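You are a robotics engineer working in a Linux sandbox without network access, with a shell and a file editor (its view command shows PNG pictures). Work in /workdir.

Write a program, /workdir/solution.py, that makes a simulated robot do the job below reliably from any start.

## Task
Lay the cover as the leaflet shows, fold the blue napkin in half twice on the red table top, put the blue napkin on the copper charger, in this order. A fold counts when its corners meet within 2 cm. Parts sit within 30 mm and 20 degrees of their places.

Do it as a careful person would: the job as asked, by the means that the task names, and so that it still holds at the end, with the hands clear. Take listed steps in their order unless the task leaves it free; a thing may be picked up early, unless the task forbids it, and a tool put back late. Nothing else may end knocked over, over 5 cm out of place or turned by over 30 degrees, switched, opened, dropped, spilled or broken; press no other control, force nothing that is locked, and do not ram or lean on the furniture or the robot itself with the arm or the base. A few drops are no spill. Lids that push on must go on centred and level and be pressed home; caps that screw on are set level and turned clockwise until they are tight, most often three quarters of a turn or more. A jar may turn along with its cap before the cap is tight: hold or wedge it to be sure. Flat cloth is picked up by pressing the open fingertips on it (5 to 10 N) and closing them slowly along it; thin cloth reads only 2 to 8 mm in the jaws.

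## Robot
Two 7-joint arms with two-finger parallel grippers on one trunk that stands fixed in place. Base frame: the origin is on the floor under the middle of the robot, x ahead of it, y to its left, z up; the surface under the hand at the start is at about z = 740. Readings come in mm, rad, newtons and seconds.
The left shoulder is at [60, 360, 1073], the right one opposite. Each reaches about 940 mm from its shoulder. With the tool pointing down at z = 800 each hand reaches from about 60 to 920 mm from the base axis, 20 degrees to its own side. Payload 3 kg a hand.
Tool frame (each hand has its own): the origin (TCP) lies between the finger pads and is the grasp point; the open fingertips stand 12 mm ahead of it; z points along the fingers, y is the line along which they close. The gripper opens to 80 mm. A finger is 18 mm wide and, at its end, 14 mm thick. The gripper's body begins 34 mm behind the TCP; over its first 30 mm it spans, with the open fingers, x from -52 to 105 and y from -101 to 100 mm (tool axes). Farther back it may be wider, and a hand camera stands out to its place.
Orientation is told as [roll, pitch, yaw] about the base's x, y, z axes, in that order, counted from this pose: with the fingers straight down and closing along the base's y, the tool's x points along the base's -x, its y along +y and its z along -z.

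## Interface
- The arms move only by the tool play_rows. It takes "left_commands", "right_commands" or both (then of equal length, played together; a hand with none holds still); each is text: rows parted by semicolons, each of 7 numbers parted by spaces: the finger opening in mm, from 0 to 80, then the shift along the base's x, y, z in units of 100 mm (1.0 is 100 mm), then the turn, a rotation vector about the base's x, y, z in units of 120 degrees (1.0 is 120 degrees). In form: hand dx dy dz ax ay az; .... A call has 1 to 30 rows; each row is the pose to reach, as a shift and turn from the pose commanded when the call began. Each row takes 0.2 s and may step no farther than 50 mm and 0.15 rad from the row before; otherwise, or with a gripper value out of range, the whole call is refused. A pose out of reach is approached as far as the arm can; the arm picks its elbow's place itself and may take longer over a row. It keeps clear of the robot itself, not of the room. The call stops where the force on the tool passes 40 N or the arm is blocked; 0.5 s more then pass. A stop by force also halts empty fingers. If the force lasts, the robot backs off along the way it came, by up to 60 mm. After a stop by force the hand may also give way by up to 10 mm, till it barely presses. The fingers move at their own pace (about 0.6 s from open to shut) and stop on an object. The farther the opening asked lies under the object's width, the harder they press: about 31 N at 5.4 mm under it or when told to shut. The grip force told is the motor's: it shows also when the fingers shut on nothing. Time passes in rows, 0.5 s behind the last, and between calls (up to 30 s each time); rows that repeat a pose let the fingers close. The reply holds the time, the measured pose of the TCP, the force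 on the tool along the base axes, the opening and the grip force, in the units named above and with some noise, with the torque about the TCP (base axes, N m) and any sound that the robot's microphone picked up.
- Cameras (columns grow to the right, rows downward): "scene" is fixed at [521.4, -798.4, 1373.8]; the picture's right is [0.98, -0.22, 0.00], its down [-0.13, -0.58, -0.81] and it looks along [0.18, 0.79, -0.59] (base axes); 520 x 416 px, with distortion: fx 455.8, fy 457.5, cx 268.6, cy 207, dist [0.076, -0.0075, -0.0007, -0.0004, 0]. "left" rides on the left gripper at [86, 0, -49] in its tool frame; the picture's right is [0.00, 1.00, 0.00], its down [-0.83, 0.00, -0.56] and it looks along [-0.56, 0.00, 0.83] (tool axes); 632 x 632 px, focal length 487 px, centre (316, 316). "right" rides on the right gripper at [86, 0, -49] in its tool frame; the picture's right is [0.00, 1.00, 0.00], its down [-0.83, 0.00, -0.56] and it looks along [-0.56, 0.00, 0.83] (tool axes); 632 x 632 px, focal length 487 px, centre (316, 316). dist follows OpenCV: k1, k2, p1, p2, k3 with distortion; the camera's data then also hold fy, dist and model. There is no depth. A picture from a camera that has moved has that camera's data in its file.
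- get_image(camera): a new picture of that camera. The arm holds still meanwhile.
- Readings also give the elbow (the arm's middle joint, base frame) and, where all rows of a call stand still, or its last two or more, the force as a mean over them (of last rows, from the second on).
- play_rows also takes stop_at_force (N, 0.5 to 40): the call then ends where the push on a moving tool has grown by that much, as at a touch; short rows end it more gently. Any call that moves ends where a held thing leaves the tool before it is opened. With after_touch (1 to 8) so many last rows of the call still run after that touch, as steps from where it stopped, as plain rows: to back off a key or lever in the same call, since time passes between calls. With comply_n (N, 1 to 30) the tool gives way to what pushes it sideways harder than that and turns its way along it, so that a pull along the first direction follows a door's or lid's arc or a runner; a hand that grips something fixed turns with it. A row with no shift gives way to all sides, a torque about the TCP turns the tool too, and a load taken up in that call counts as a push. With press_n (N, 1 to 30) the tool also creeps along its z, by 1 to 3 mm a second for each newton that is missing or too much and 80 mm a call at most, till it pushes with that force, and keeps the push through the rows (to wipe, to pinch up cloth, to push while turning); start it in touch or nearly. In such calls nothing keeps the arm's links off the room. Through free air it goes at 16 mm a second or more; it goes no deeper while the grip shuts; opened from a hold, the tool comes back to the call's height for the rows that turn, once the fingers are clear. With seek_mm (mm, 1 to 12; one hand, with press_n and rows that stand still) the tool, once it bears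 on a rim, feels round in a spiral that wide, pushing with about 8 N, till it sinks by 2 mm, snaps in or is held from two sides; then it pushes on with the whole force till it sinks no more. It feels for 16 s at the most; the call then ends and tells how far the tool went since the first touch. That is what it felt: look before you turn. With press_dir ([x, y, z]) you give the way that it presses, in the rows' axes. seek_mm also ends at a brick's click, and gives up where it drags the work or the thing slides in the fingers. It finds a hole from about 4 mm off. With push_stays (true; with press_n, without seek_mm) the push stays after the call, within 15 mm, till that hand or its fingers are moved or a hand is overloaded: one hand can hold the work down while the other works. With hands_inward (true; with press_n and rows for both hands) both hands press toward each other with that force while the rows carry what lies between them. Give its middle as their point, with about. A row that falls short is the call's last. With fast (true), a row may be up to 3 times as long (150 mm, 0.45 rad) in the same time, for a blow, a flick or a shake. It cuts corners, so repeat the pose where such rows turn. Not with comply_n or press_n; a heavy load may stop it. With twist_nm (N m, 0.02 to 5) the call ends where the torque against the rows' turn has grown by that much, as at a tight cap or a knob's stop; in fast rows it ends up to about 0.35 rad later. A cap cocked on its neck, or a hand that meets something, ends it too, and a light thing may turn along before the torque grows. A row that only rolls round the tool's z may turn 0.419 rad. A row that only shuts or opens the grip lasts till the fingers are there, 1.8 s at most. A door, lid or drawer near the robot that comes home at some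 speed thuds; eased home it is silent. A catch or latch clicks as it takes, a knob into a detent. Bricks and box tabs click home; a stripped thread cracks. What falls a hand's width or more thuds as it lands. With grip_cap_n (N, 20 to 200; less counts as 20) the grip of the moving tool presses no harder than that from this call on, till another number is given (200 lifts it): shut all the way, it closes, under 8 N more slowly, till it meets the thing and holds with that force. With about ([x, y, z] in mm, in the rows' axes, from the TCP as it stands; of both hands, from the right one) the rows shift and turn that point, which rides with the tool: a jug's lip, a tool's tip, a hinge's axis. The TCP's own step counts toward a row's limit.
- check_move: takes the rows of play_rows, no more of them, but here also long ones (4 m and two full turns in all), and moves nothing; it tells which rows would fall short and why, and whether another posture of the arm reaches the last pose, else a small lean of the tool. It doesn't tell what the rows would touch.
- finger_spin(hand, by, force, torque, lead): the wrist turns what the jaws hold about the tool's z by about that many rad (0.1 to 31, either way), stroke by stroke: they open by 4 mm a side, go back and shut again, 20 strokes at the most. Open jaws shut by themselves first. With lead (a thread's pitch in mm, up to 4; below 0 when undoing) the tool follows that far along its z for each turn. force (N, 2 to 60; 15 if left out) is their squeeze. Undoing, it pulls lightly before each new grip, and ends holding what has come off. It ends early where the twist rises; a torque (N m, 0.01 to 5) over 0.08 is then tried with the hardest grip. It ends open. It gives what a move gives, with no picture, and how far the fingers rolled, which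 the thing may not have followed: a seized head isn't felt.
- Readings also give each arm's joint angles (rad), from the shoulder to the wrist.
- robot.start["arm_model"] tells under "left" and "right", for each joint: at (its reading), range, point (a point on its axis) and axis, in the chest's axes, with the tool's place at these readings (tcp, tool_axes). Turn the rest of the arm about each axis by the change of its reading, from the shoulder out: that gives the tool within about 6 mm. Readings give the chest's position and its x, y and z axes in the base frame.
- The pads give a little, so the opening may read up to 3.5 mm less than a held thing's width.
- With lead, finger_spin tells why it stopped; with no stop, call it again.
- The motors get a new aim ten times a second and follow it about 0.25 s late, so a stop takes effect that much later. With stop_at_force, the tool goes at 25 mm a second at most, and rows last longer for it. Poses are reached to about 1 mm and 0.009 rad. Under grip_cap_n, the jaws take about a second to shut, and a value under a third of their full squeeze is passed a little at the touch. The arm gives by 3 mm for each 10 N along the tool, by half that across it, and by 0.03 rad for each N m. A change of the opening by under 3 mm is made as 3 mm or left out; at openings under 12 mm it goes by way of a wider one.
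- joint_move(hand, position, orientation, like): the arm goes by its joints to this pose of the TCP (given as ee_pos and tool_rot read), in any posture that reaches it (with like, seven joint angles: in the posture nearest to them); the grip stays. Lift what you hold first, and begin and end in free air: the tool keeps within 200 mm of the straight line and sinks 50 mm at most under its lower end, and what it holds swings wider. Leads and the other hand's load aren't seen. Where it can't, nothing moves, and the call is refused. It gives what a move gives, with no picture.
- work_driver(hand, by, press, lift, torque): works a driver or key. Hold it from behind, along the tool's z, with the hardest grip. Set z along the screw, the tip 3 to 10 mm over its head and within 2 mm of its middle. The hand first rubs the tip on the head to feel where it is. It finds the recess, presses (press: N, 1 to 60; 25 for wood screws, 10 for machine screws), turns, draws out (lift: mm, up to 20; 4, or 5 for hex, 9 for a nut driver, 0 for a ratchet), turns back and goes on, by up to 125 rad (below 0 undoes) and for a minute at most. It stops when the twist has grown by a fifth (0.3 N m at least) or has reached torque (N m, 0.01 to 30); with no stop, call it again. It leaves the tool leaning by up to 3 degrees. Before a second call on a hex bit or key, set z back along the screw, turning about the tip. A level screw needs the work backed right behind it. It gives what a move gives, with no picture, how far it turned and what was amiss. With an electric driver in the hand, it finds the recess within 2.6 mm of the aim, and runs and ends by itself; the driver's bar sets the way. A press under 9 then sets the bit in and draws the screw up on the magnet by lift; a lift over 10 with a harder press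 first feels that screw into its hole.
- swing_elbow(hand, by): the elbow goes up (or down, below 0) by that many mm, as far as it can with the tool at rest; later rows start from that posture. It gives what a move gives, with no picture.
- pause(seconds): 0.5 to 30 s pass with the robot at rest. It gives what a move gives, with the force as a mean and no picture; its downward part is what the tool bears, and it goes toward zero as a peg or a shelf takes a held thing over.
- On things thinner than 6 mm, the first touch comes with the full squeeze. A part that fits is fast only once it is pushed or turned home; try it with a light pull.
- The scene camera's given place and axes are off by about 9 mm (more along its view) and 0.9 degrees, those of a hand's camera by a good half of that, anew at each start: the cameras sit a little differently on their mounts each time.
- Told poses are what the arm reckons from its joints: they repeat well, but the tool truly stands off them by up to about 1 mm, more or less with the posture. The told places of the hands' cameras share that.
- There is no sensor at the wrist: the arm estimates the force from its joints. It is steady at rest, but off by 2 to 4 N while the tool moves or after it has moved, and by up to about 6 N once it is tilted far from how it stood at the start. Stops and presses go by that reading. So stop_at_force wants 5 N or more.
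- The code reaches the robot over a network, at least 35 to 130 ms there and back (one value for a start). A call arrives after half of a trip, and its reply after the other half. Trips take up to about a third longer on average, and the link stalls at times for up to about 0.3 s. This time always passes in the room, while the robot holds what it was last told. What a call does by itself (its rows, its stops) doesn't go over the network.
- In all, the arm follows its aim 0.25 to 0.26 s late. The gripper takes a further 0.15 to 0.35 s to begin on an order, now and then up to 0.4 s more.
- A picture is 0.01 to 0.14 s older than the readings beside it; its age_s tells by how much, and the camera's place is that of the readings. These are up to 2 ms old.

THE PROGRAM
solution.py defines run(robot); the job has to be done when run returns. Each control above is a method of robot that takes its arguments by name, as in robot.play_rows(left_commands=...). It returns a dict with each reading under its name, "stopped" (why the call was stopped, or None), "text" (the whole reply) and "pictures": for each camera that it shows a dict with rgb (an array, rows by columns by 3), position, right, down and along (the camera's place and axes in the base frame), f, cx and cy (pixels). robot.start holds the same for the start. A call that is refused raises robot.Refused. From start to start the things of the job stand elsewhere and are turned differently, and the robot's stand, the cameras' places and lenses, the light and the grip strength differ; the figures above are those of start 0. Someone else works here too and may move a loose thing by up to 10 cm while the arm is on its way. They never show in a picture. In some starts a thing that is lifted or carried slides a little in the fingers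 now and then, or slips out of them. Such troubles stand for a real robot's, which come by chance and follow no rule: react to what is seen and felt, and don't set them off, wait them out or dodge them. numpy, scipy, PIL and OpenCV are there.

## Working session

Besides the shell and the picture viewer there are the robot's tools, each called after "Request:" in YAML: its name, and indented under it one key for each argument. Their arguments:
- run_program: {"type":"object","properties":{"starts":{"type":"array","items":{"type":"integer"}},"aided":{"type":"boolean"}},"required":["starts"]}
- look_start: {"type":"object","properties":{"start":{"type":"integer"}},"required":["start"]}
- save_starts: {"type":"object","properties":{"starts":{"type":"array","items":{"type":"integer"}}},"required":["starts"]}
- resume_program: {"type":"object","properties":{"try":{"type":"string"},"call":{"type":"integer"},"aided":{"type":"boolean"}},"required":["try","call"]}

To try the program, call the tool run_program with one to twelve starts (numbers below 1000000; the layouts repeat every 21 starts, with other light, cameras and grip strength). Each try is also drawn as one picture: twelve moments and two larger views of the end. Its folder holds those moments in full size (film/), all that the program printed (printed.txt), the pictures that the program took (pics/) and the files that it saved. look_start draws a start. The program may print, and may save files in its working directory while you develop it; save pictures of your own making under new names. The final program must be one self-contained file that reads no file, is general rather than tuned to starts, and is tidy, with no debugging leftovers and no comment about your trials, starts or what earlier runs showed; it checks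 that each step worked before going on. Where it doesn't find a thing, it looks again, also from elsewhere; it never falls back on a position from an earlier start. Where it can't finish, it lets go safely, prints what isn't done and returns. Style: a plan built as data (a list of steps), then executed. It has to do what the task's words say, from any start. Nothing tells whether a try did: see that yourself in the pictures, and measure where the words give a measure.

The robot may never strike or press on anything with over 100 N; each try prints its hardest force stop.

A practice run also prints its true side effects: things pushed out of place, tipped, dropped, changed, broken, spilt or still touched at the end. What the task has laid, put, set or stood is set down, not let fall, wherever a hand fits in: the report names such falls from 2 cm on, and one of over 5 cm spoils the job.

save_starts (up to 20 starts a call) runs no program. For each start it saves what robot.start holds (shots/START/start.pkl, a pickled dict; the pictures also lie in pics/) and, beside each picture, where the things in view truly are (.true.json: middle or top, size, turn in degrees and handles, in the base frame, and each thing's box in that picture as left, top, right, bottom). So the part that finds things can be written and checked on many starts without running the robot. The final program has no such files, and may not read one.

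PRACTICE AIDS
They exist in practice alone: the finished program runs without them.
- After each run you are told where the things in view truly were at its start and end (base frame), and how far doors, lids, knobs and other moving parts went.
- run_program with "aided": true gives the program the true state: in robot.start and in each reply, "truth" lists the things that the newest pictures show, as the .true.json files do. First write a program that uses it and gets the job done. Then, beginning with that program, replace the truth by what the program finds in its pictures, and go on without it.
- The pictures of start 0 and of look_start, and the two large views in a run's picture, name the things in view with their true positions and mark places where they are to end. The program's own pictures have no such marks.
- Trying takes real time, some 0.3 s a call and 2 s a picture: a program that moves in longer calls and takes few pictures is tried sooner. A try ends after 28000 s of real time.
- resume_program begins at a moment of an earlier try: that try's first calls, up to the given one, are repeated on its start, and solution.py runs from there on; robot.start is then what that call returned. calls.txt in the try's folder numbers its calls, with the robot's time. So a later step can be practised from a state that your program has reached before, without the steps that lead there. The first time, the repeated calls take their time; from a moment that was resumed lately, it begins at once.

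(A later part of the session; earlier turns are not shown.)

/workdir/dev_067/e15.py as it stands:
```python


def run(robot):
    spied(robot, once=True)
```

```bash
cd /workdir; cat dev/p5_cell.py dev/p6_cover.py
```

```text
# ---------------------------------------------------------------- looking and getting about

TRAVEL_Z = 880.0
REST = {hand: pose((430, 430 * SIDE[hand]), 1050) for hand in HANDS}
# Views of the charger: distance, yaw against the arm's direction, offset of the point looked at.
RIM_VIEWS = ((380, 35, 0), (470, 0, 0), (200, 0, 130), (380, -30, 0), (340, -70, 0), (220, -60, 130))
# Views along the table's edge: the hand, and how far left of the charger it stands.
EDGE_VIEWS = (("right", -130), ("left", 560))
# Points to look at, ahead of and left of the charger.
OVERVIEW = ((110, 500), (110, 260), (130, 20), (130, -220))
SEARCH = [(ahead, left) for ahead in (220, 60, -100) for left in range(-360, 760, 180)]


class Workplace:
    """The arms, their cameras and what they have shown of the table."""

    def __init__(self, robot):
        self.arms, self.table = Arms(robot), Table()
        self.mounts = {hand: NO_MOUNT_ERROR for hand in HANDS}

    def view(self, hand):
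        return View(self.arms.picture(hand), self.mounts[hand])

    def go(self, hand, *poses, **options):
        stopped = self.arms.move(hand, *poses, **options)
        if stopped:
            raise Trouble("the %s hand did not get there (%s)" % (hand, stopped))

    def way_to(self, hand, p):
        """Poses that take the empty hand to p over everything on the table."""
        here, p = self.arms.aim[hand], unwound(hand, p)
        ends = [at_height(q, max(q[2], TRAVEL_Z)) for q in (here, p)]
        if self.table.edge is not None:
            heights, points = self.table.heights(8.0), hand_points(80.0)
            if path_headroom(heights, points, drawn_in(hand, ends)) < 10:
                inside = [q - [max(0.0, q[0] - self.table.charger[0] - 30), 0, -40, 0, 0, 0] for q in ends]
                ends = [ends[0], *inside, ends[1]]
        return drawn_in(hand, [here, *ends, p])[1:] or [p]

    def travel(self, hand, p, opening=80.0):
        self.rest(OTHER[hand])
        self.go(hand, *self.way_to(hand, p), opening=opening)

    def rest(self, *hands):
        for hand in hands:
            if not self.arms.arrived(hand, REST[hand], 10.0):
                self.go(hand, *self.way_to(hand, REST[hand]))
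            self.arms.untwist(hand)

    def withdraw(self):
        """Both hands go to rest, the one that is farther out first."""
        self.rest(*sorted(HANDS, key=lambda hand: -self.arms.aim[hand][0]))

    def vantage(self, hand, target, distance, yaw, pitches):
        """A safe pose within reach from which the hand's camera looks at the target, or None."""
        heights = None if self.table.edge is None else self.table.heights(15.0)
        for pitch in pitches:
            p = unwound(hand, viewpoint(target, distance, yaw, pitch))
            room = math.inf if heights is None else headroom(heights, carried(hand_points(80.0), p))
            if stretch(hand, p) < ARM_REACH - 8 and reachable(hand, p) and room > 20 and p[2] > TABLE_Z + 90:
                return p
        return None

    def look_at(self, xy, distance, hand=None, swing=0.0, pitches=(15, 0, -12, -22)):
        """A view of that point of the table, by the nearer hand unless one is named."""
        for h in [hand] if hand else sorted(HANDS, key=lambda h: length(xy - shoulder(h)[:2])):
            yaw = swing + 0.6 * bearing(xy - shoulder(h)[:2])
            p = self.vantage(h, with_z(xy, TABLE_Z), distance, yaw, pitches)
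            if p is not None:
                self.travel(h, p)
                return self.view(h)
        return None

    def take_stock(self, view):
        """Enters all that a view shows; returns the names of the parts found in it."""
        self.table.note(view)
        charger, found = find_charger(view), set()
        if charger and length(charger[0] - self.table.charger) > 10:
            self.table.move_charger(charger[0])
        for name in PARTS:
            spot = find_part(view, name)
            if spot is not None:
                self.table.spots[name] = spot
                found.add(name)
            elif name in self.table.spots and not still_there(view, name, self.table.spots[name]):
                del self.table.spots[name]
        return found

    def find_charger(self):
        searches = [lambda h=h: self.view(h) for h in HANDS[::-1]]
        searches += [lambda y=y: self.look_at(np.array([650.0, y]), 480) for y in (-150, 150, -400, 400)]
        for search in searches:
            view = search()
            found = view and find_charger(view)
            if found:
                return found[0]
        raise Trouble("the charger is not to be seen")

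    def review(self):
        """Looks at the charger and what stands round it; returns the names of the parts found."""
        view = self.look_at(self.table.from_charger(70, 0), 500, pitches=(15, 22, 0, -12))
        return self.take_stock(view) if view else set()

    def calibrate(self, hand, centre):
        """Finds how this hand's camera sits on its mount; returns the charger's middle and the views."""
        outward, views = bearing(centre - shoulder(hand)[:2]), []
        for distance, swing, offset in RIM_VIEWS:
            yaw = outward + SIDE[hand] * swing
            p = self.vantage(hand, with_z(centre - offset * heading(yaw), CHARGER_RIM_Z), distance, yaw,
                             (15, 0, -12, -22) if distance > 400 else (0, -12, -22))
            if p is not None:
                self.travel(hand, p)
                views.append(self.view(hand))
                found = None if offset else find_charger(views[-1])
                centre = found[0] if found else centre
        for _ in range(2):
            sightings = [(view, rim_pixels(view, centre)) for view in views]
            sightings = [(view, rim) for view, rim in sightings if len(rim) >= 25]
            if len(sightings) < 3:
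                raise Trouble("too few views of the charger's rim")
            mount, centre, misfit = fit_mount(sightings, centre)
            views = [view.remount(mount) for view in views]
        if misfit > 1.5:
            raise Trouble("the views of the charger's rim disagree")
        self.mounts[hand] = mount
        return centre, views

    def find_edge(self):
        views = []
        for hand, left in EDGE_VIEWS:
            self.travel(hand, pose(self.table.charger + (-130, left), 980, -90 * SIDE[hand]))
            views.append(self.view(hand))
            self.table.note(views[-1])
        if not self.table.find_edge(views):
            raise Trouble("the table's edge is not to be seen")

    def survey(self):
        centre, centres = self.find_charger(), []
        for hand in HANDS[::-1]:
            centre, views = self.calibrate(hand, centre)
            centres.append(centre)
            for view in views:
                self.table.note(view)
        self.table.charger = np.mean(centres, axis=0)
        for point in OVERVIEW:
            view = self.look_at(self.table.from_charger(*point), 480)
            if view:
                self.take_stock(view)
        self.find_edge()
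        for name in PARTS:
            if name not in self.table.spots:
                self.search(name, self.hint())

    def search(self, name, near):
        """Looks the table over for a part, beginning near that point."""
        points = sorted((self.table.from_charger(*point) for point in SEARCH), key=lambda xy: length(xy - near))
        for xy in [near] + points:
            view = self.look_at(xy, 380)
            if view and name in self.take_stock(view):
                return
        raise Trouble("the %s is not to be seen" % name)

    def hint(self):
        """The middle of a small patch of the top that is neither bare nor accounted for."""
        table = self.table
        odd = table.seen & ~table.bare & (table.heights(10.0) <= 0) & table.on_top(table.points, 20)
        labels, count = ndimage.label(morph(odd, cv2.MORPH_OPEN, 5))
        if count == 0:
            return table.charger
        return table.points[labels == np.argmax(np.bincount(labels.ravel())[1:]) + 1].mean(axis=0)


# ---------------------------------------------------------------- laying the cover

# The leaflet's steps in their order: each part's place ahead of and left of the charger's middle.
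COVER = {"fork": (-20, 184), "spoon": (-20, -189), "glass": (149, -140),
         "favour box": (159, 129), "tea light": (194, 0)}
PLACE_WITHIN, TURN_WITHIN = 11.0, 7.0
HOVER = 65.0


class Cover:
    """Brings the loose parts to their places round the charger."""

    def __init__(self, place):
        self.place, self.arms, self.table = place, place.arms, place.table

    def goals(self):
        return {name: Spot(self.table.from_charger(*at), self.table.ahead) for name, at in COVER.items()}

    def in_place(self, name, slack=1.0):
        spot, goal, symmetry = self.table.spots[name], self.goals()[name], PARTS[name].symmetry
        turn = abs(wrap(spot.yaw - goal.yaw, symmetry)) if symmetry else 0.0
        return length(spot.xy - goal.xy) <= slack * PLACE_WITHIN and turn <= slack * TURN_WITHIN

    def inspect(self, name, hand=None, near=None):
        """Looks closely at a part, and for it if it is not where it was."""
        near = self.table.spots[name].xy if near is None and name in self.table.spots else near
        if near is None:
            near = self.place.hint()
        for distance, swing in ((310, 0), (350, 50), (350, -50)):
            view = self.place.look_at(near, distance, hand, swing, pitches=(10, 0, 20, -12, -22))
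            if view and name in self.place.take_stock(view):
                if length(self.table.spots[name].xy - near) < 40:
                    return
                near = self.table.spots[name].xy
        self.place.search(name, near)

    def lay(self, name):
        later = list(COVER)[list(COVER).index(name) + 1:]
        self.place.review()
        for missing in [n for n in COVER if n not in self.table.spots]:
            self.inspect(missing)
        looked, moves = set(), 0
        for _ in range(30):
            if name not in self.table.spots:
                self.inspect(name)
            if self.in_place(name, slack=1.0 if moves < 5 else 2.0):
                return
            mover, transfer = Planner(self.table).next_move(name, self.goals(), later)
            near = self.table.spots[mover].xy
            if (mover, transfer.hand) in looked:
                looked, moves = set(), moves + 1
                near = (self.pull if isinstance(transfer, Pull) else self.transfer)(mover, transfer)
            self.inspect(mover, transfer.hand, near)
            looked.add((mover, transfer.hand))
        raise Trouble("the %s does not stay in its place" % name)

    def check(self):
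        """Looks at the laid cover, and lays again what has left its place."""
        found = self.place.review()
        for name in COVER:
            if name not in found or not self.in_place(name, slack=1.5):
                self.inspect(name)
            if not self.in_place(name, slack=1.8):
                self.lay(name)

    def release(self):
        """Sets down whatever part is held, where it is."""
        for hand in HANDS:
            if self.arms.opening[hand] == 0 and self.arms.width(hand) > 2.0:
                self.set_down(hand, at_height(self.arms.aim[hand], TOUCH_Z))
                self.arms.grip(hand, min(80.0, self.arms.width(hand) + 14))
                self.arms.move(hand, raised(self.arms.aim[hand], HOVER), step=25.0)

    def pull(self, name, pull):
        """Draws cutlery nearer; returns where it is to be looked for afterwards."""
        hand, start = pull.hand, self.table.spots[name]
        self.place.travel(hand, raised(pull.start, HOVER))
        if not still_there(self.place.view(hand), name, start):
            return start.xy
        self.arms.grip(hand, 0.0)
        self.arms.move(hand, raised(pull.start, 22.0), step=15.0, stop_at_force=7.0)
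        self.arms.move(hand, raised(pull.start, -2.0), step=3.0, stop_at_force=5.0)
        if self.arms.measured(hand)[2] < pull.start[2] + PARTS[name].height:
            self.arms.move(hand, at_height(pull.end, self.arms.aim[hand][2]), step=5.0, press_n=4.0, press_dir=[0, 0, -1])
        self.arms.move(hand, raised(self.arms.aim[hand], HOVER), step=15.0)
        return start.xy + self.arms.aim[hand][:2] - pull.start[:2]

    def transfer(self, name, transfer):
        """One pick and place; returns where the part is to be looked for afterwards."""
        hand, start = transfer.hand, self.table.spots[name]
        way = self.carrying_way(name, transfer)
        self.place.travel(hand, raised(transfer.pick.pose, HOVER), transfer.pick.opening)
        if not still_there(self.place.view(hand), name, start):
            return start.xy
        try:
            self.pick(hand, name, transfer.pick.pose)
            self.place.go(hand, way[0], step=20.0)
            self.check_hold(hand, name)
            self.place.go(hand, *way[1:])
            self.check_hold(hand, name)
            if self.set_down(hand, transfer.place.pose):
                self.table.spots[name] = transfer.goal
            else:
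                self.place.go(hand, *way[::-1])
                raise Trouble("something is in the way at its place")
        except Trouble as trouble:
            print("moving the %s: %s" % (name, trouble))
            if self.holds(hand, name):
                self.set_down(hand, at_height(self.arms.aim[hand], transfer.place.pose[2]))
        self.arms.grip(hand, min(80.0, max(transfer.place.opening, self.arms.width(hand))))
        here = self.arms.aim[hand]
        self.arms.move(hand, at_height(here, max(here[2], PARTS[name].grip_z + HOVER)), step=25.0)
        return here[:2]

    def holds(self, hand, name):
        return self.arms.opening[hand] == 0 and self.arms.width(hand) > 0.4 * PARTS[name].width

    def check_hold(self, hand, name):
        if not self.holds(hand, name):
            raise Trouble("it is not in the fingers")

    def pick(self, hand, name, p):
        self.arms.move(hand, p, step=5.0, stop_at_force=7.0)
        if self.arms.measured(hand)[2] > p[2] + 3.0:
            raise Trouble("the fingers met something on the way down")
        self.arms.grip(hand, 0.0)
        self.check_hold(hand, name)

    def set_down(self, hand, p):
        """Lowers the held part till it stands; returns whether it is the table that takes it."""
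        for force in (6.0, 9.0):
            self.arms.move(hand, raised(p, -2.0), step=5.0, stop_at_force=force)
            if self.arms.measured(hand)[2] < p[2] + 3.0:
                break
        return self.arms.measured(hand)[2] < p[2] + 7.0

    def carrying_way(self, name, transfer):
        """The lowest path on which the hand and its load clear everything."""
        hand, pick, place = transfer.hand, transfer.pick.pose, transfer.place.pose
        foot = with_z(placed(dense(PARTS[name].outline), self.table.spots[name]), TABLE_Z)
        load = (foot - pick[:3]) @ tool_axes(pick)
        points = np.vstack([hand_points(PARTS[name].width), load])
        heights = self.table.heights(8.0, without=(name,), cloth_height=55.0)
        for lift in (28, 42, 56, 70, 85, 110, 150):
            ends = raised(pick, lift), raised(place, lift)
            middle = (ends[0] + ends[1]) / 2
            for back in (0, 40, -40, 90):
                way = drawn_in(hand, [ends[0], middle - [back, 0, 0, 0, 0, 0], ends[1]])
                if self.table.on_top(middle[:2] - [back, 0], 50) and path_headroom(heights, points, way) > 10:
                    return way
        return drawn_in(hand, [raised(pick, 120), raised(place, 120)])
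```

```bash
cd /workdir; cat dev/p4_table.py
```

```text
# ---------------------------------------------------------------- room on the table

MAP_LOW, MAP_HIGH, CELL = np.array([250.0, -900.0]), np.array([1300.0, 900.0]), 2.5
LEAFLET_HEIGHT, LEAFLET_LEAN = 275.0, 25.0
Grasp = namedtuple("Grasp", "cost pose opening")
Transfer = namedtuple("Transfer", "cost hand pick place goal")
Pull = namedtuple("Pull", "cost hand start end")
AWKWARD = 70.0      # the cost of a grasp that is better avoided


def dense(outline):
    return np.vstack([np.linspace(a, b, 1 + int(length(b - a) / 8), endpoint=False)
                      for a, b in zip(outline, np.roll(outline, -1, axis=0))])


@functools.lru_cache(maxsize=None)
def gripper_points(opening):
    """Points on the undersides of the fingers and of the hand, in the tool's frame."""
    def slab(xs, ys, z):
        return [(x, y, z) for x in xs for y in ys]

    fingers = []
    for z, thick in ((TIP, 14), (-4, 16), (-20, 23)):
        for side in (-1, 1):
            fingers += slab((-9, 0, 9), side * (opening / 2 + np.linspace(0, thick, 3)), z)
    body = slab(np.linspace(-32, 32, 5), np.linspace(-101, 101, 13), -34)
    body += slab((-52,), np.linspace(-40, 40, 5), -38)
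    body += slab(np.linspace(45, 105, 5), (-20, 0, 20), -34) + slab((105,), (-20, 0, 20), -70)
    body += slab((-52, 35), np.linspace(-101, 101, 7), -100)
    for z in (-160, -260):
        body += [(x, y, z) for x, y in circle((0, 0), 60, 12)]
    return np.array(fingers, float), np.array(body, float)


def cells_of(xy):
    cells = np.rint((np.asarray(xy)[..., :2] - MAP_LOW) / CELL).astype(int)
    return np.clip(cells, 0, ((MAP_HIGH - MAP_LOW) / CELL).astype(int) - 1)


def grown(mask, margin):
    return morph(mask, cv2.MORPH_DILATE, 2 * round(margin / CELL) + 1)


class Table:
    """What the pictures have shown of the table: bare top, leaflet, napkin, charger and parts."""

    def __init__(self):
        size = ((MAP_HIGH - MAP_LOW) / CELL).astype(int)
        self.points = MAP_LOW + CELL * np.moveaxis(np.indices(size), 0, 2)
        self.seen, self.bare, self.cloth = (np.zeros(size, bool) for _ in range(3))
        self.charger = None
        self.spots = {}
        self.ahead = 0.0
        self.edge = None

    def note(self, view):
        pixels = view.project(with_z(self.points, TABLE_Z)).astype(np.float32)
        near = np.linalg.norm(self.points - view.at[:2], axis=2) < 1.6 * (view.at[2] - TABLE_Z)
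        seen = view.clear(pixels) & near

        def drawn(mask):
            return cv2.remap(mask.astype(np.uint8), pixels, None, cv2.INTER_NEAREST) > 0

        bare = morph(drawn(~view.off_table()) & seen, cv2.MORPH_OPEN, 3)
        self.cloth |= morph(drawn(cloth_mask(view)) & seen & ~self.bare, cv2.MORPH_OPEN, 9)
        self.cloth &= ~bare
        self.bare |= bare
        self.seen |= seen

    def note_cloth(self, outline):
        self.cloth = self.footprint(self.base(outline))

    def find_edge(self, views):
        """The near edge of the top, from cameras that stand over the top and so see none of its side."""
        points = [np.zeros((0, 2))]
        for view in views:
            chart = Chart(view, TABLE_Z)
            bare = morph(chart.mask(~view.off_table()), cv2.MORPH_OPEN, 7)
            first, columns = bare.argmax(axis=0), np.arange(bare.shape[1])
            points.append(chart.points[first, columns][(first >= 8) & chart.seen[first - 8, columns]])
        ahead, left = (np.vstack(points) - self.charger - (1.5, 0.0)).T
        if (ahead < 0).sum() < 200:
            return False
        fit = optimize.least_squares(lambda e: ahead - e[0] - e[1] * left, [np.median(ahead[ahead < 0]), 0.0],
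                                     loss="cauchy", f_scale=1.5)
        self.edge, self.ahead = fit.x[0], -math.degrees(math.atan(fit.x[1]))
        return (np.abs(fit.fun) < 3).sum() > 200

    def move_charger(self, xy):
        self.edge, self.charger = self.edge and -self.local(xy)[0], xy

    def from_charger(self, ahead, left):
        return placed([ahead, left], Spot(self.charger, self.ahead))

    def base(self, points):
        """Base coordinates of points given as mm in from the near edge and mm left of the charger's middle."""
        return placed(np.asarray(points) + (self.edge, 0.0), Spot(self.charger, self.ahead))

    def local(self, xy):
        return placed(np.asarray(xy) - self.charger, Spot(0.0, -self.ahead)) - (self.edge, 0.0)

    def on_top(self, xy, inset):
        """Whether points lie that far inside the part of the top that was seen."""
        top = np.zeros(self.bare.shape, np.uint8)
        cv2.fillConvexPoly(top, cv2.convexHull(cv2.findNonZero(morph(self.bare, cv2.MORPH_OPEN, 9).view(np.uint8))), 1)
        return CELL * ndimage.distance_transform_edt(top)[tuple(np.moveaxis(cells_of(xy), -1, 0))] >= inset

    def footprint(self, outline):
        mask = np.zeros(self.bare.shape, np.uint8)
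        cv2.fillPoly(mask, [cells_of(outline)[:, ::-1].astype(np.int32)], 1)
        return mask > 0

    def fixtures(self, margin, cloth_height):
        """Heights above the top of the leaflet, the charger and the napkin."""
        behind = self.points[..., 0] > self.charger[0] + CHARGER_RADIUS + 40
        unknown = ~self.bare & behind
        for name, spot in self.spots.items():
            unknown &= ~grown(self.footprint(placed(PARTS[name].outline, spot)), 5)
        leaflet = grown(morph(unknown, cv2.MORPH_OPEN, 25), margin + 2)
        depth = CELL * np.cumsum(leaflet, axis=0)
        heights = np.minimum(depth / math.tan(math.radians(LEAFLET_LEAN)), LEAFLET_HEIGHT)
        return np.maximum.reduce([heights, self.charger_height(self.points, margin),
                                  cloth_height * grown(self.cloth, margin)])

    def charger_height(self, xy, margin=0.0):
        return np.interp(np.linalg.norm(xy - self.charger, axis=-1),
                         [100 - margin, 112 - margin, 135 - margin, CHARGER_RADIUS + margin], [5, 10, 15, 15], right=0)

    def with_parts(self, heights, spots, margin):
        for name, spot in spots.items():
            heights = np.maximum(heights, PARTS[name].height * grown(
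                self.footprint(placed(PARTS[name].outline, spot)), margin))
        return heights

    def heights(self, margin, without=(), cloth_height=60.0):
        others = {n: s for n, s in self.spots.items() if n not in without}
        return self.with_parts(self.fixtures(margin, cloth_height), others, margin)


def headroom(heights, points):
    """How far the lowest of these points stays above what stands under it."""
    return float((points[:, 2] - TABLE_Z - heights[tuple(cells_of(points).T)]).min())


def carried(points, p):
    return p[:3] + points @ tool_axes(p).T


def hand_fits(heights, p, opening):
    fingers, body = gripper_points(opening)
    return headroom(heights, carried(fingers, p)) > -1.0 and headroom(heights, carried(body, p)) > 2.5


def hand_points(opening):
    return np.vstack(gripper_points(opening))


def path_headroom(heights, points, poses):
    """The least headroom of points of the tool along a path through these poses."""
    steps = [np.linspace(a, b, 2 + int(max(length((b - a)[:3]) / 12, np.abs(b - a)[3:].max() / 5)))
             for a, b in zip(poses, poses[1:])]
    return min(headroom(heights, carried(points, p)) for p in np.vstack([poses[0], *steps]))


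class Planner:
    """Chooses how a part gets from where it is to its place."""

    MARGINS = ((12.0, 0.0), (7.0, 12.0), (3.0, 40.0))       # mm kept from other things, and its cost
    PITCHES = (0, -10, 10, -15, -20, 20, -25, -30, 30, 38, 45)

    def __init__(self, table):
        self.table = table
        self.fixtures = [table.fixtures(margin, cloth_height=35.0) for margin, _ in self.MARGINS]

    def maps(self, spots, name):
        others = {n: s for n, s in spots.items() if n != name}
        return [self.table.with_parts(fixed, others, margin) for fixed, (margin, _) in zip(self.fixtures, self.MARGINS)]

    def holds(self, name, picking):
        """Ways to hold a part: (how it sits in the fingers, turn of the hand on it, roll, cost)."""
        symmetry = PARTS[name].symmetry
        for pitch in self.PITCHES:
            if symmetry == 0:
                yield from (((pitch, 0, 0), turn, 0, abs(pitch)) for turn in range(0, 360, 15))
                continue
            skews = (0, -15, 15, -28, 28) if picking else (0,)
            rolls = (0, -7, 7, -13, 13, -18, 18)[:1 if not picking else 3 if symmetry == 360 else 7]
            for along in (0, -18, 12) if symmetry == 360 else (0,):
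                for turn in range(0, 360, 180 if symmetry == 360 else 90):
                    seat = (pitch, along, turn % symmetry)
                    cost = abs(pitch) + abs(along)
                    yield from ((seat, turn + skew, roll, cost + 2.5 * abs(roll) + 2 * abs(skew))
                                for skew in skews for roll in rolls)

    def grasps(self, name, spot, hand, maps, picking):
        """The cheapest feasible grasp for each way the part can sit in the fingers."""
        part, best, support = PARTS[name], {}, self.table.charger_height(spot.xy)
        if length(spot.xy - shoulder(hand)[:2]) > 910:
            return best
        rooms = [i for i, heights in enumerate(maps)
                 if picking or headroom(heights, with_z(placed(dense(part.outline), spot), TABLE_Z)) >= 0]
        for seat, turn, roll, cost in sorted(self.holds(name, picking), key=lambda hold: hold[3]) if rooms else ():
            if seat in best and best[seat].cost < cost:
                continue
            p = unwound(hand, pose(placed([seat[1], 0], spot), part.grip_z + support, spot.yaw + turn, seat[0], roll))
            if not reachable(hand, raised(p, 3.0)):
                continue
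            cost += 0.6 * max(0.0, stretch(hand, p) - 685) + 0.06 * abs(wrist_twist(hand, p) - 20)
            skew = abs(wrap(turn, 90)) if part.symmetry else 0
            span = part.width + (45 if part.symmetry == 90 else 18) * math.sin(math.radians(skew))
            for room in rooms:
                for slack, dear in ((26, 0), (14, 8)) if picking and not roll else ((14, 0),):
                    opening = min(80.0, span + slack)
                    fingers = carried(gripper_points(opening)[0], p)
                    floor = self.table.charger_height(fingers[:, :2], self.MARGINS[room][0]) if support else 0.0
                    q = raised(p, max(0.0, (TABLE_Z + floor + 1.2 - fingers[:, 2]).max()))
                    total = cost + dear + self.MARGINS[room][1]
                    if (seat not in best or total < best[seat].cost) and hand_fits(maps[room], q, opening):
                        best[seat] = Grasp(total, q, opening)
        return best

    def picks(self, name, spots):
        maps = self.maps(spots, name)
        return {hand: self.grasps(name, spots[name], hand, maps, True) for hand in HANDS}

    def direct(self, name, picks, goal, maps):
        """The cheapest single pick and place, or None."""
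        options = []
        for hand in HANDS:
            places = self.grasps(name, goal, hand, maps, False) if picks[hand] else {}
            options += [Transfer(picks[hand][s].cost + places[s].cost + 40, hand, picks[hand][s], places[s], goal)
                        for s in places if s in picks[hand]]
        return min(options, key=lambda t: t.cost, default=None)

    def free_spots(self, name, maps, start, goal):
        """Roomy spots on the top, those least out of the way first."""
        grid = self.table.points[::8, ::8].reshape(-1, 2)
        grid = grid[self.table.on_top(grid, 55) & (grid[:, 0] < 880)]
        yaws = {0: (0,), 90: (start.yaw, goal.yaw), 360: goal.yaw + np.arange(-90, 61, 30)}
        spots = [Spot(xy, yaw) for xy in grid for yaw in yaws[PARTS[name].symmetry]
                 if length(xy - start.xy) > 40 and length(xy - goal.xy) > 60]
        outline = dense(PARTS[name].outline)
        spots = [s for s in spots if headroom(maps[0], with_z(placed(outline, s), TABLE_Z)) >= 0]
        inside = self.table.on_top(np.array([placed(outline, s) for s in spots]), 30).all(axis=1)
        return sorted((s for s, ok in zip(spots, inside) if ok),
                      key=lambda s: length(s.xy - start.xy) + length(s.xy - goal.xy) + abs(s.xy[0] - 650))

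    def by_way_of(self, name, spots, picks, goal, candidates, enough):
        """Pairs of transfers through the first few candidate spots that serve, the cheapest first."""
        maps, pairs = self.maps(spots, name), []
        for spot in candidates[:80]:
            first = self.direct(name, picks, spot, maps)
            second = first and self.direct(name, self.picks(name, {**spots, name: spot}), goal, maps)
            if second:
                pairs.append([first, second])
            if len(pairs) == enough:
                break
        return sorted(pairs, key=total_cost)

    def route(self, name, goal, spots):
        """One transfer, or two by way of a spot that both grasps can serve; None if there is no way."""
        maps, picks = self.maps(spots, name), self.picks(name, spots)
        givers = [hand for hand in HANDS if picks[hand]]
        takers = [hand for hand in HANDS if self.grasps(name, goal, hand, maps, False)]
        awkward = cheapest(picks) > (AWKWARD if length(spots[name].xy - goal.xy) > 60 else 1000.0)
        pull = takers and awkward and PARTS[name].symmetry == 360 and self.pull(name, spots, maps)
        if pull or not givers or not takers:
            return pull or None
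        single = self.direct(name, picks, goal, maps)
        options = [[single]] if single else []
        if single is None or single.cost > 120:
            between = [s for s in self.free_spots(name, maps, spots[name], goal)
                       if all(min(length(s.xy - shoulder(h)[:2]) for h in hands) < 785 for hands in (givers, takers))]
            options += self.by_way_of(name, spots, picks, goal, between, 6)
        return min(options, key=total_cost, default=None)

    def pull(self, name, spots, maps):
        """Cutlery that is hard to grasp where it lies is drawn nearer under the shut fingertips."""
        spot, outline = spots[name], dense(PARTS[name].outline)
        hand = min(HANDS, key=lambda h: length(spot.xy - shoulder(h)[:2]))
        inward = bearing(shoulder(hand)[:2] - spot.xy)
        for distance, swing in itertools.product((75, 60, 45, 100, 30), (0, -25, 25, -50, 50)):
            way = distance * heading(inward + swing)
            line = [Spot(spot.xy + share * way, spot.yaw) for share in np.linspace(0.3, 1, 5)]
            if any(headroom(maps[2], with_z(placed(outline, s), TABLE_Z)) < 0 for s in line):
                continue
            for along, pitch, skew in itertools.product((-10, -40, 45, -65), (20, 30, 38), (0, -20, 20)):
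                start = unwound(hand, pose(placed([along, 0], spot) - 3 * heading(inward), 0, inward + skew, pitch))
                start[:3] += (0, 0, TABLE_Z + 4) - tool_axes(start) @ (-9.0, 0.0, TIP)
                end = start + [*way, 0, 0, 0, 0]
                if all(reachable(hand, p) and hand_fits(maps[2], p, 0.0) for p in np.linspace(start, end, 5)):
                    cost = cheapest(self.picks(name, {**spots, name: line[-1]}))
                    if cost < cheapest(self.picks(name, spots)) - 25:
                        return [Pull(200.0, hand, start, end)]
                    break
        return None

    def next_move(self, name, goals, later):
        """(part, transfer) that brings this part nearer its place. Parts that come later go aside
        first where they are in its way, or where it would shut them in."""
        spots = self.table.spots
        later = [n for n in later if n in spots]
        legs = self.route(name, goals[name], spots)
        if legs:
            for other in later:
                if not any(self.picks(other, {**spots, name: goals[name]}).values()):
                    transfer = self.set_aside(other, goals)
                    if transfer:
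                        return other, transfer
            return name, legs[0]
        for away in [(n,) for n in later] + list(itertools.combinations(later, 2)):
            if self.route(name, goals[name], {n: s for n, s in spots.items() if n not in away}):
                for other in away:
                    transfer = self.set_aside(other, goals)
                    if transfer:
                        return other, transfer
        raise Trouble("no way to bring the %s to its place" % name)

    def set_aside(self, name, goals):
        """A transfer to a spot clear of the other parts and of their places, or None."""
        spots = self.table.spots
        maps, picks = self.maps(spots, name), self.picks(name, spots)
        givers = [hand for hand in HANDS if picks[hand]]
        gap = 135 if PARTS[name].height > 45 else 60
        wanted = np.vstack([placed(dense(PARTS[n].outline), s)
                            for n, s in [*goals.items(), *spots.items()] if n != name])
        clear = [s for s in (self.free_spots(name, maps, spots[name], goals[name]) if givers else ())
                 if np.linalg.norm(wanted - s.xy, axis=1).min() > gap
                 and min(length(s.xy - shoulder(hand)[:2]) for hand in givers) < 790]
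        transfers = (self.direct(name, picks, spot, maps) for spot in clear[:80])
        return min(itertools.islice(filter(None, transfers), 6), key=lambda t: t.cost, default=None)


def cheapest(picks):
    return min((grasp.cost for grasps in picks.values() for grasp in grasps.values()), default=math.inf)


def total_cost(transfers):
    return sum(transfer.cost for transfer in transfers)
```

```bash
cd /workdir; cat dev/p2_view.py dev/p3_parts.py
```

```text
# ---------------------------------------------------------------- pictures

CHARGER_RADIUS, CHARGER_RIM_Z, CHARGER_WELL_Z = 150.0, 754.5, 745.0
NO_MOUNT_ERROR = np.zeros(6)


class View:
    """A hand camera's picture, with the correction found for that camera's mount."""

    def __init__(self, picture, mount=NO_MOUNT_ERROR):
        self.told_at = np.array(picture["position"], float)
        told = np.array([picture["right"], picture["down"], picture["along"]], float).T
        self.told_axes = Rotation.from_matrix(told).as_matrix()
        self.f, self.centre = picture["f"], np.array([picture["cx"], picture["cy"]]) - 0.5
        self.rgb = cv2.GaussianBlur(picture["rgb"].astype(np.float32), (0, 0), 0.8)
        red, green, blue = np.moveaxis(self.rgb + 4.0, 2, 0)
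        self.green = np.log(green / red)        # the table is far below 0, white is 0
        self.blue = np.log(blue / green)        # gold is below 0, blue things above
        self.light = self.rgb.mean(axis=2)
        self.shape = self.light.shape
        self.remount(mount)

    def remount(self, mount):
        self.at = self.told_at + self.told_axes @ mount[:3]
        self.axes = self.told_axes @ Rotation.from_rotvec(mount[3:], degrees=True).as_matrix()
        return self

    def project(self, points):
        local = (np.asarray(points, float) - self.at) @ self.axes
        return self.centre + self.f * local[..., :2] / np.maximum(local[..., 2:], 1.0)

    def rays(self, pixels):
        flat = (np.asarray(pixels, float) - self.centre) / self.f
        return np.concatenate([flat, np.ones_like(flat[..., :1])], axis=-1) @ self.axes.T

    def ground(self, pixels, z):
        """Where these pixels' rays meet the level plane at that height."""
        rays = self.rays(pixels)
        return self.at[:2] + rays[..., :2] * (z - self.at[2]) / np.minimum(rays[..., 2:], -0.02)

    def clear(self, pixels, margin=4):
        """Whether pixels lie in the picture and off the two corners that the open fingers fill."""
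        height, width = self.shape
        u, v = pixels[..., 0], pixels[..., 1]
        inside = (u >= margin) & (u < width - margin) & (v >= margin) & (v < height - margin)
        return inside & ((v < 0.70 * height) | (np.abs(u - width / 2) < 0.23 * width))

    def sample(self, image, pixels):
        return ndimage.map_coordinates(image, [pixels[..., 1], pixels[..., 0]], order=1, mode="nearest")

    def off_table(self):
        return (self.green > -0.26) | (self.blue < -0.14) | (self.blue > 0.12)

    def copper(self):
        return (self.blue < -0.17) & (self.green > -0.55) & (self.green < 0.0)


def with_z(xy, z):
    xy = np.asarray(xy, float)
    return np.concatenate([xy, np.full_like(xy[..., :1], z)], axis=-1)


def circle(centre, radius, count=24):
    angles = np.linspace(0, 2 * math.pi, count, endpoint=False)
    return np.asarray(centre)[:2] + radius * np.stack([np.cos(angles), np.sin(angles)], axis=1)


def blobs(mask, least):
    """Outlines of a mask's connected parts of at least that many pixels, the largest first."""
    outlines, _ = cv2.findContours(mask.astype(np.uint8), cv2.RETR_EXTERNAL, cv2.CHAIN_APPROX_NONE)
    outlines = [o[:, 0] for o in outlines if cv2.contourArea(o) >= least]
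    return sorted(outlines, key=cv2.contourArea, reverse=True)


def morph(mask, operation, size):
    kernel = cv2.getStructuringElement(cv2.MORPH_ELLIPSE, (size, size))
    return cv2.morphologyEx(mask.astype(np.uint8), operation, kernel) > 0


def find_charger(view):
    """The charger's middle and pixels on its rim, or None."""
    for outline in blobs(morph(view.copper(), cv2.MORPH_OPEN, 5), 8000)[:2]:
        points = view.ground(outline[view.clear(outline)], CHARGER_RIM_Z)
        if len(points) < 200:
            continue
        inside = view.ground(outline.mean(axis=0), CHARGER_RIM_Z)
        fit = optimize.least_squares(lambda c: np.linalg.norm(points - c, axis=1) - CHARGER_RADIUS,
                                     inside, loss="cauchy", f_scale=4.0)
        rim = rim_pixels(view, fit.x)
        if len(rim) >= 50 and np.median(np.abs(fit.fun)) < 6.0:
            return fit.x, rim
    return None


def rim_pixels(view, centre):
    """Sub-pixel points where the copper gives way to the table, sought along radii."""
    radii = np.arange(CHARGER_RADIUS - 14, CHARGER_RADIUS + 18, 0.25)
    spokes = view.project(with_z(np.stack([circle(centre, r, 180) for r in radii], axis=1), CHARGER_RIM_Z))
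    spokes = spokes[view.clear(spokes).all(axis=1)]
    found = []
    for spoke, green, covered in zip(spokes, view.sample(view.rgb[..., 1], spokes),
                                     view.sample(view.off_table().astype(float), spokes)):
        if covered[:8].min() < 0.5 or covered[-24:].max() > 0.5:
            continue
        last = np.flatnonzero(covered > 0.5)[-1]
        near = np.arange(max(last - 12, 1), last + 12)
        found.append(spoke[near[np.argmax(green[near - 1] - green[near + 1])]])
    return np.array(found).reshape(-1, 2)


def fit_mount(sightings, centre):
    """The mount error that makes several views of the rim agree; also the rim's middle and misfit."""
    prior = np.array([5.0, 5.0, 5.0, 0.5, 0.5, 0.5])

    def misfit(x):
        errors = [np.linalg.norm(view.remount(x[:6]).ground(rim, CHARGER_RIM_Z) - x[6:], axis=1) - CHARGER_RADIUS
                  for view, rim in sightings]
        return np.concatenate(errors + [2.0 * x[:6] / prior])

    fit = optimize.least_squares(misfit, np.concatenate([NO_MOUNT_ERROR, centre]), loss="soft_l1", f_scale=1.0)
    return fit.x[:6], fit.x[6:], float(np.median(np.abs(fit.fun[:-6])))


class Chart:
    """A view redrawn from straight above on a level plane, a pixel to the mm: rows x, columns y."""

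    def __init__(self, view, z, low=None, high=None):
        if low is None:
            height, width = view.shape
            seen = view.ground([[0, 0], [width, 0], [0, height], [width, height]], z)
            low = np.maximum(seen.min(axis=0), (330, -800))
            high = np.minimum(seen.max(axis=0), (1060, 800))
        self.view, self.z, self.origin = view, z, np.floor(low)
        size = np.maximum(np.ceil(high) - self.origin, 80).astype(int)
        self.points = self.origin + np.moveaxis(np.indices(size), 0, 2)
        self.pixels = view.project(with_z(self.points, z)).astype(np.float32)
        steep = np.linalg.norm(self.points - view.at[:2], axis=2) < 1.9 * (view.at[2] - z)
        self.seen = view.clear(self.pixels) & steep

    def draw(self, image):
        return cv2.remap(image.astype(np.float32), self.pixels, None, cv2.INTER_LINEAR,
                         borderMode=cv2.BORDER_REPLICATE)

    def mask(self, mask):
        return (self.draw(mask) > 0.5) & self.seen

    def place(self, outline):
        """Base coordinates of an outline's (column, row) points."""
        return self.origin + np.asarray(outline, float)[..., ::-1]

    def value(self, image, xy):
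        where = np.moveaxis(np.asarray(xy, float) - self.origin, -1, 0)
        return ndimage.map_coordinates(np.asarray(image, np.float32), where, order=1, mode="constant")


# ---------------------------------------------------------------- the parts of the cover

Spot = namedtuple("Spot", "xy yaw")
Part = namedtuple("Part", "height width grip_z symmetry outline")
# A mark is a colour that a part shows (weight above 0) or lacks (below 0) at points of its own frame.
Mark = namedtuple("Mark", "colour points weight")
Pattern = namedtuple("Pattern", "z marks least")

HANDLE = [(-90, 3), (-83, 6.5), (-68, 7), (-40, 5.5), (0, 3.5), (14, 3.2)]
FORK_PROFILE = np.array(HANDLE + [(23, 5), (35, 10.5), (48, 11), (90, 10)])
SPOON_PROFILE = np.array(HANDLE + [(31, 3.5), (36, 11), (46, 17), (60, 19.5), (74, 17), (84, 11), (89, 3)])
GLASS_TOP, GLASS_FOOT = (22.0, 808.0), (17.0, 740.0)       # radius, height


def both_sides(profile):
    return np.vstack([profile, profile[::-1] * [1, -1]])


def square(half):
    return half * np.array([[1.0, 1], [-1, 1], [-1, -1], [1, -1]])


PARTS = {
    "fork": Part(14, 7, 753.5, 360, both_sides(FORK_PROFILE)),
    "spoon": Part(15, 9, 753.5, 360, both_sides(SPOON_PROFILE)),
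    "glass": Part(68, 42, 786.0, 0, circle((0, 0), 23, 16)),
    "favour box": Part(42, 45, 764.0, 90, square(23)),
    "tea light": Part(30, 48, 758.0, 0, circle((0, 0), 24, 16)),
}


def cutlery_pattern(profile, bowl):
    """Gold just inside the outline and none just outside it. Where a bowl has its flanks, only a spoon is gold."""
    stations = np.arange(-87, 88, 3.0)
    half = np.interp(stations, *profile.T)
    inner = both_sides(np.column_stack([stations, np.maximum(half - 3.0, 0.0)]))
    outer = np.vstack([np.column_stack([stations, half + 5.0]), list(itertools.product((-94, 94), (0.5, 2, 3, 4, 6)))])
    flanks = both_sides(np.array(list(itertools.product(range(52, 70, 2), (12.5, 15.5) if bowl else (15.5, 18)))))
    marks = [Mark("gold", inner, 0.62), Mark("gold", flanks, 0.38)] if bowl else \
            [Mark("gold", inner, 1.0), Mark("gold", np.vstack([flanks, -flanks]), -0.8)]
    return Pattern(TABLE_Z + 7, [*marks, Mark("gold", both_sides(outer), -0.8)], 0.76)


def patterns():
    grid = np.moveaxis(np.mgrid[-30:31:2, -30:31:2], 0, 2).reshape(-1, 2).astype(float)
    radius, lid, arms = np.hypot(*grid.T), np.abs(grid).max(axis=1) <= 20, np.abs(grid).min(axis=1)
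    return {
        "fork": cutlery_pattern(FORK_PROFILE, bowl=False),
        "spoon": cutlery_pattern(SPOON_PROFILE, bowl=True),
        "glass": Pattern(804.0, [Mark("cobalt", grid[radius <= 17], 1.0)], 0.7),
        "favour box": Pattern(780.0, [Mark("bluish", grid[lid & (arms <= 2) & (radius > 9)], 0.6),
                                      Mark("pale", grid[lid & (arms >= 6)], 0.4)], 0.78),
        "tea light": Pattern(769.5, [Mark("white", grid[radius <= 20], 1.0),
                                     Mark("white", grid[(radius >= 25.5) & (radius <= 29)], -1.0)], 0.78),
    }


PATTERNS = patterns()


def colour(view, name):
    """How surely each pixel shows that colour, from 0 to 1."""
    def above(values, level, softness=0.04):
        return np.clip(0.5 + (values - level) / (2 * softness), 0, 1)

    green, blue = view.green, view.blue
    bright = above(view.light, 1.15 * np.median(view.light[~view.off_table()]), 8.0)
    return {
        "gold": lambda: np.maximum(above(green, -0.24) * above(-blue, 0.0, 0.02) * bright, above(-blue, 0.21)),
        "pale": lambda: above(green, -0.32) * above(-blue, -0.02) * bright,
        "white": lambda: above(green, -0.15) * above(blue, -0.22, 0.02) * above(-blue, -0.07) * bright,
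        "bluish": lambda: above(green, -0.12) * above(blue, 0.05),
        "cobalt": lambda: above(green, -0.1) * above(blue, 0.28),
    }[name]()


def placed(points, spot):
    """Points of a part's own frame, where they lie on the table."""
    return spot.xy + np.asarray(points) @ np.array([heading(spot.yaw), heading(spot.yaw + 90)])


def match_pattern(view, name):
    """The spot where the view shows most of a part's pattern, and how much of it."""
    marks, symmetry, chart = PATTERNS[name].marks, PARTS[name].symmetry, Chart(view, PATTERNS[name].z)
    layers = {c: chart.draw(colour(view, c)) * chart.seen for c in {mark.colour for mark in marks}}
    smooth = {c: cv2.GaussianBlur(layer, (0, 0), 1.4) for c, layer in layers.items()}
    reach = int(max(np.linalg.norm(mark.points, axis=1).max() for mark in marks) / 2) + 2
    best = (-math.inf, None)
    for yaw in np.arange(0, max(symmetry, 1), 10 if symmetry < 360 else 5):
        kernels = {c: np.zeros((2 * reach + 1,) * 2, np.float32) for c in layers}
        for mark in marks:
            cells = np.rint(placed(mark.points / 2, Spot(reach, yaw))).astype(int)
            np.add.at(kernels[mark.colour], tuple(cells.T), mark.weight / len(cells))
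        score = sum(cv2.filter2D(smooth[c][::2, ::2], -1, kernels[c], borderType=cv2.BORDER_CONSTANT) for c in layers)
        cell = np.unravel_index(score.argmax(), score.shape)
        if score[cell] > best[0]:
            best = (score[cell], np.array([*(chart.origin + 2 * np.array(cell)), yaw]))

    def share(x, images):
        return sum(m.weight * chart.value(images[m.colour], placed(m.points, Spot(x[:2], x[2]))).mean() for m in marks)

    simplex = best[1] + np.vstack([np.zeros(3), 2.0 * np.eye(3)])
    x = optimize.minimize(lambda x: -share(x, smooth), best[1], method="Nelder-Mead",
                          options={"initial_simplex": simplex, "xatol": 0.1, "fatol": 1e-3}).x
    spot = Spot(x[:2], wrap(x[2], symmetry) if symmetry else 0.0)
    in_view = chart.value(chart.seen, placed(np.vstack([mark.points for mark in marks]), spot)).mean() > 0.93
    return spot, share(x, layers) * in_view


def fit_glass(view, near):
    """The middle of an upright glass whose outline fits the blue patch near that point, or None."""
    chart = Chart(view, GLASS_TOP[1], near - 110, near + 110)
    body = morph(chart.mask((view.green > -0.27) & (view.blue > -0.07)), cv2.MORPH_OPEN, 5)
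    outlines = [o for o in blobs(body, 800) if cv2.pointPolygonTest(o, (110, 110), False) > 0]
    if not outlines:
        return None
    points = chart.place(outlines[0])
    radii, heights = np.linspace(GLASS_TOP, GLASS_FOOT, 15).T
    shrink = (view.at[2] - GLASS_TOP[1]) / (view.at[2] - heights)

    def outside(centre):
        middles = view.at[:2] + (centre - view.at[:2]) * shrink[:, None]
        return (np.linalg.norm(points[:, None] - middles, axis=2) - radii * shrink).min(axis=1)

    away = heading(bearing(near - view.at[:2]))
    fits = [optimize.least_squares(outside, near + d * away, loss="cauchy", f_scale=1.5) for d in (0, 15, 30)]
    fit = min(fits, key=lambda f: f.cost)
    return Spot(fit.x, 0.0) if (np.abs(fit.fun) < 3).sum() > 80 else None


def find_part(view, name):
    """Where the view shows a part, whole and the right way up, or None."""
    spot, share = match_pattern(view, name)
    if share < PATTERNS[name].least:
        return None
    if name == "glass":
        spot = fit_glass(view, spot.xy)
    if spot is None:
        return None
    outline = with_z(placed(PARTS[name].outline, spot), PATTERNS[name].z)
    return spot if view.clear(view.project(outline)).all() else None


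def still_there(view, name, spot):
    """Whether a close view, which may show only some of a part, shows it at that spot."""
    points = np.linspace((-80, 0), (80, 0), 33) if PARTS[name].symmetry == 360 else circle((0, 0), 13, 12)
    sideways = np.linspace(-9, 9, 7)[:, None, None] * [0, 1]
    pixels = view.project(with_z(placed(points + sideways, spot), PATTERNS[name].z))
    seen = view.clear(pixels).all(axis=0)
    covered = view.sample(view.off_table().astype(float), pixels).max(axis=0) > 0.5
    return seen.sum() < len(points) / 4 or covered[seen].mean() > 0.85


def cloth_mask(view):
    return (view.green > -0.06) & (view.green + view.blue > 0.08) & (view.blue > 0.0) & (view.blue < 0.33)
```

```bash
cd /workdir; cat mk.sh; ./mk2.sh p9_job.py spy.py full.py e15.py; python3 -c "import ast;ast.parse(open('solution.py').read())"; wc -l solution.py
```

```text
#!/bin/sh
cd /workdir/dev && cat "$@" > ../solution.py && python3 -m py_compile ../solution.py && wc -l ../solution.py
1978 ../solution.py
1978 solution.py
```

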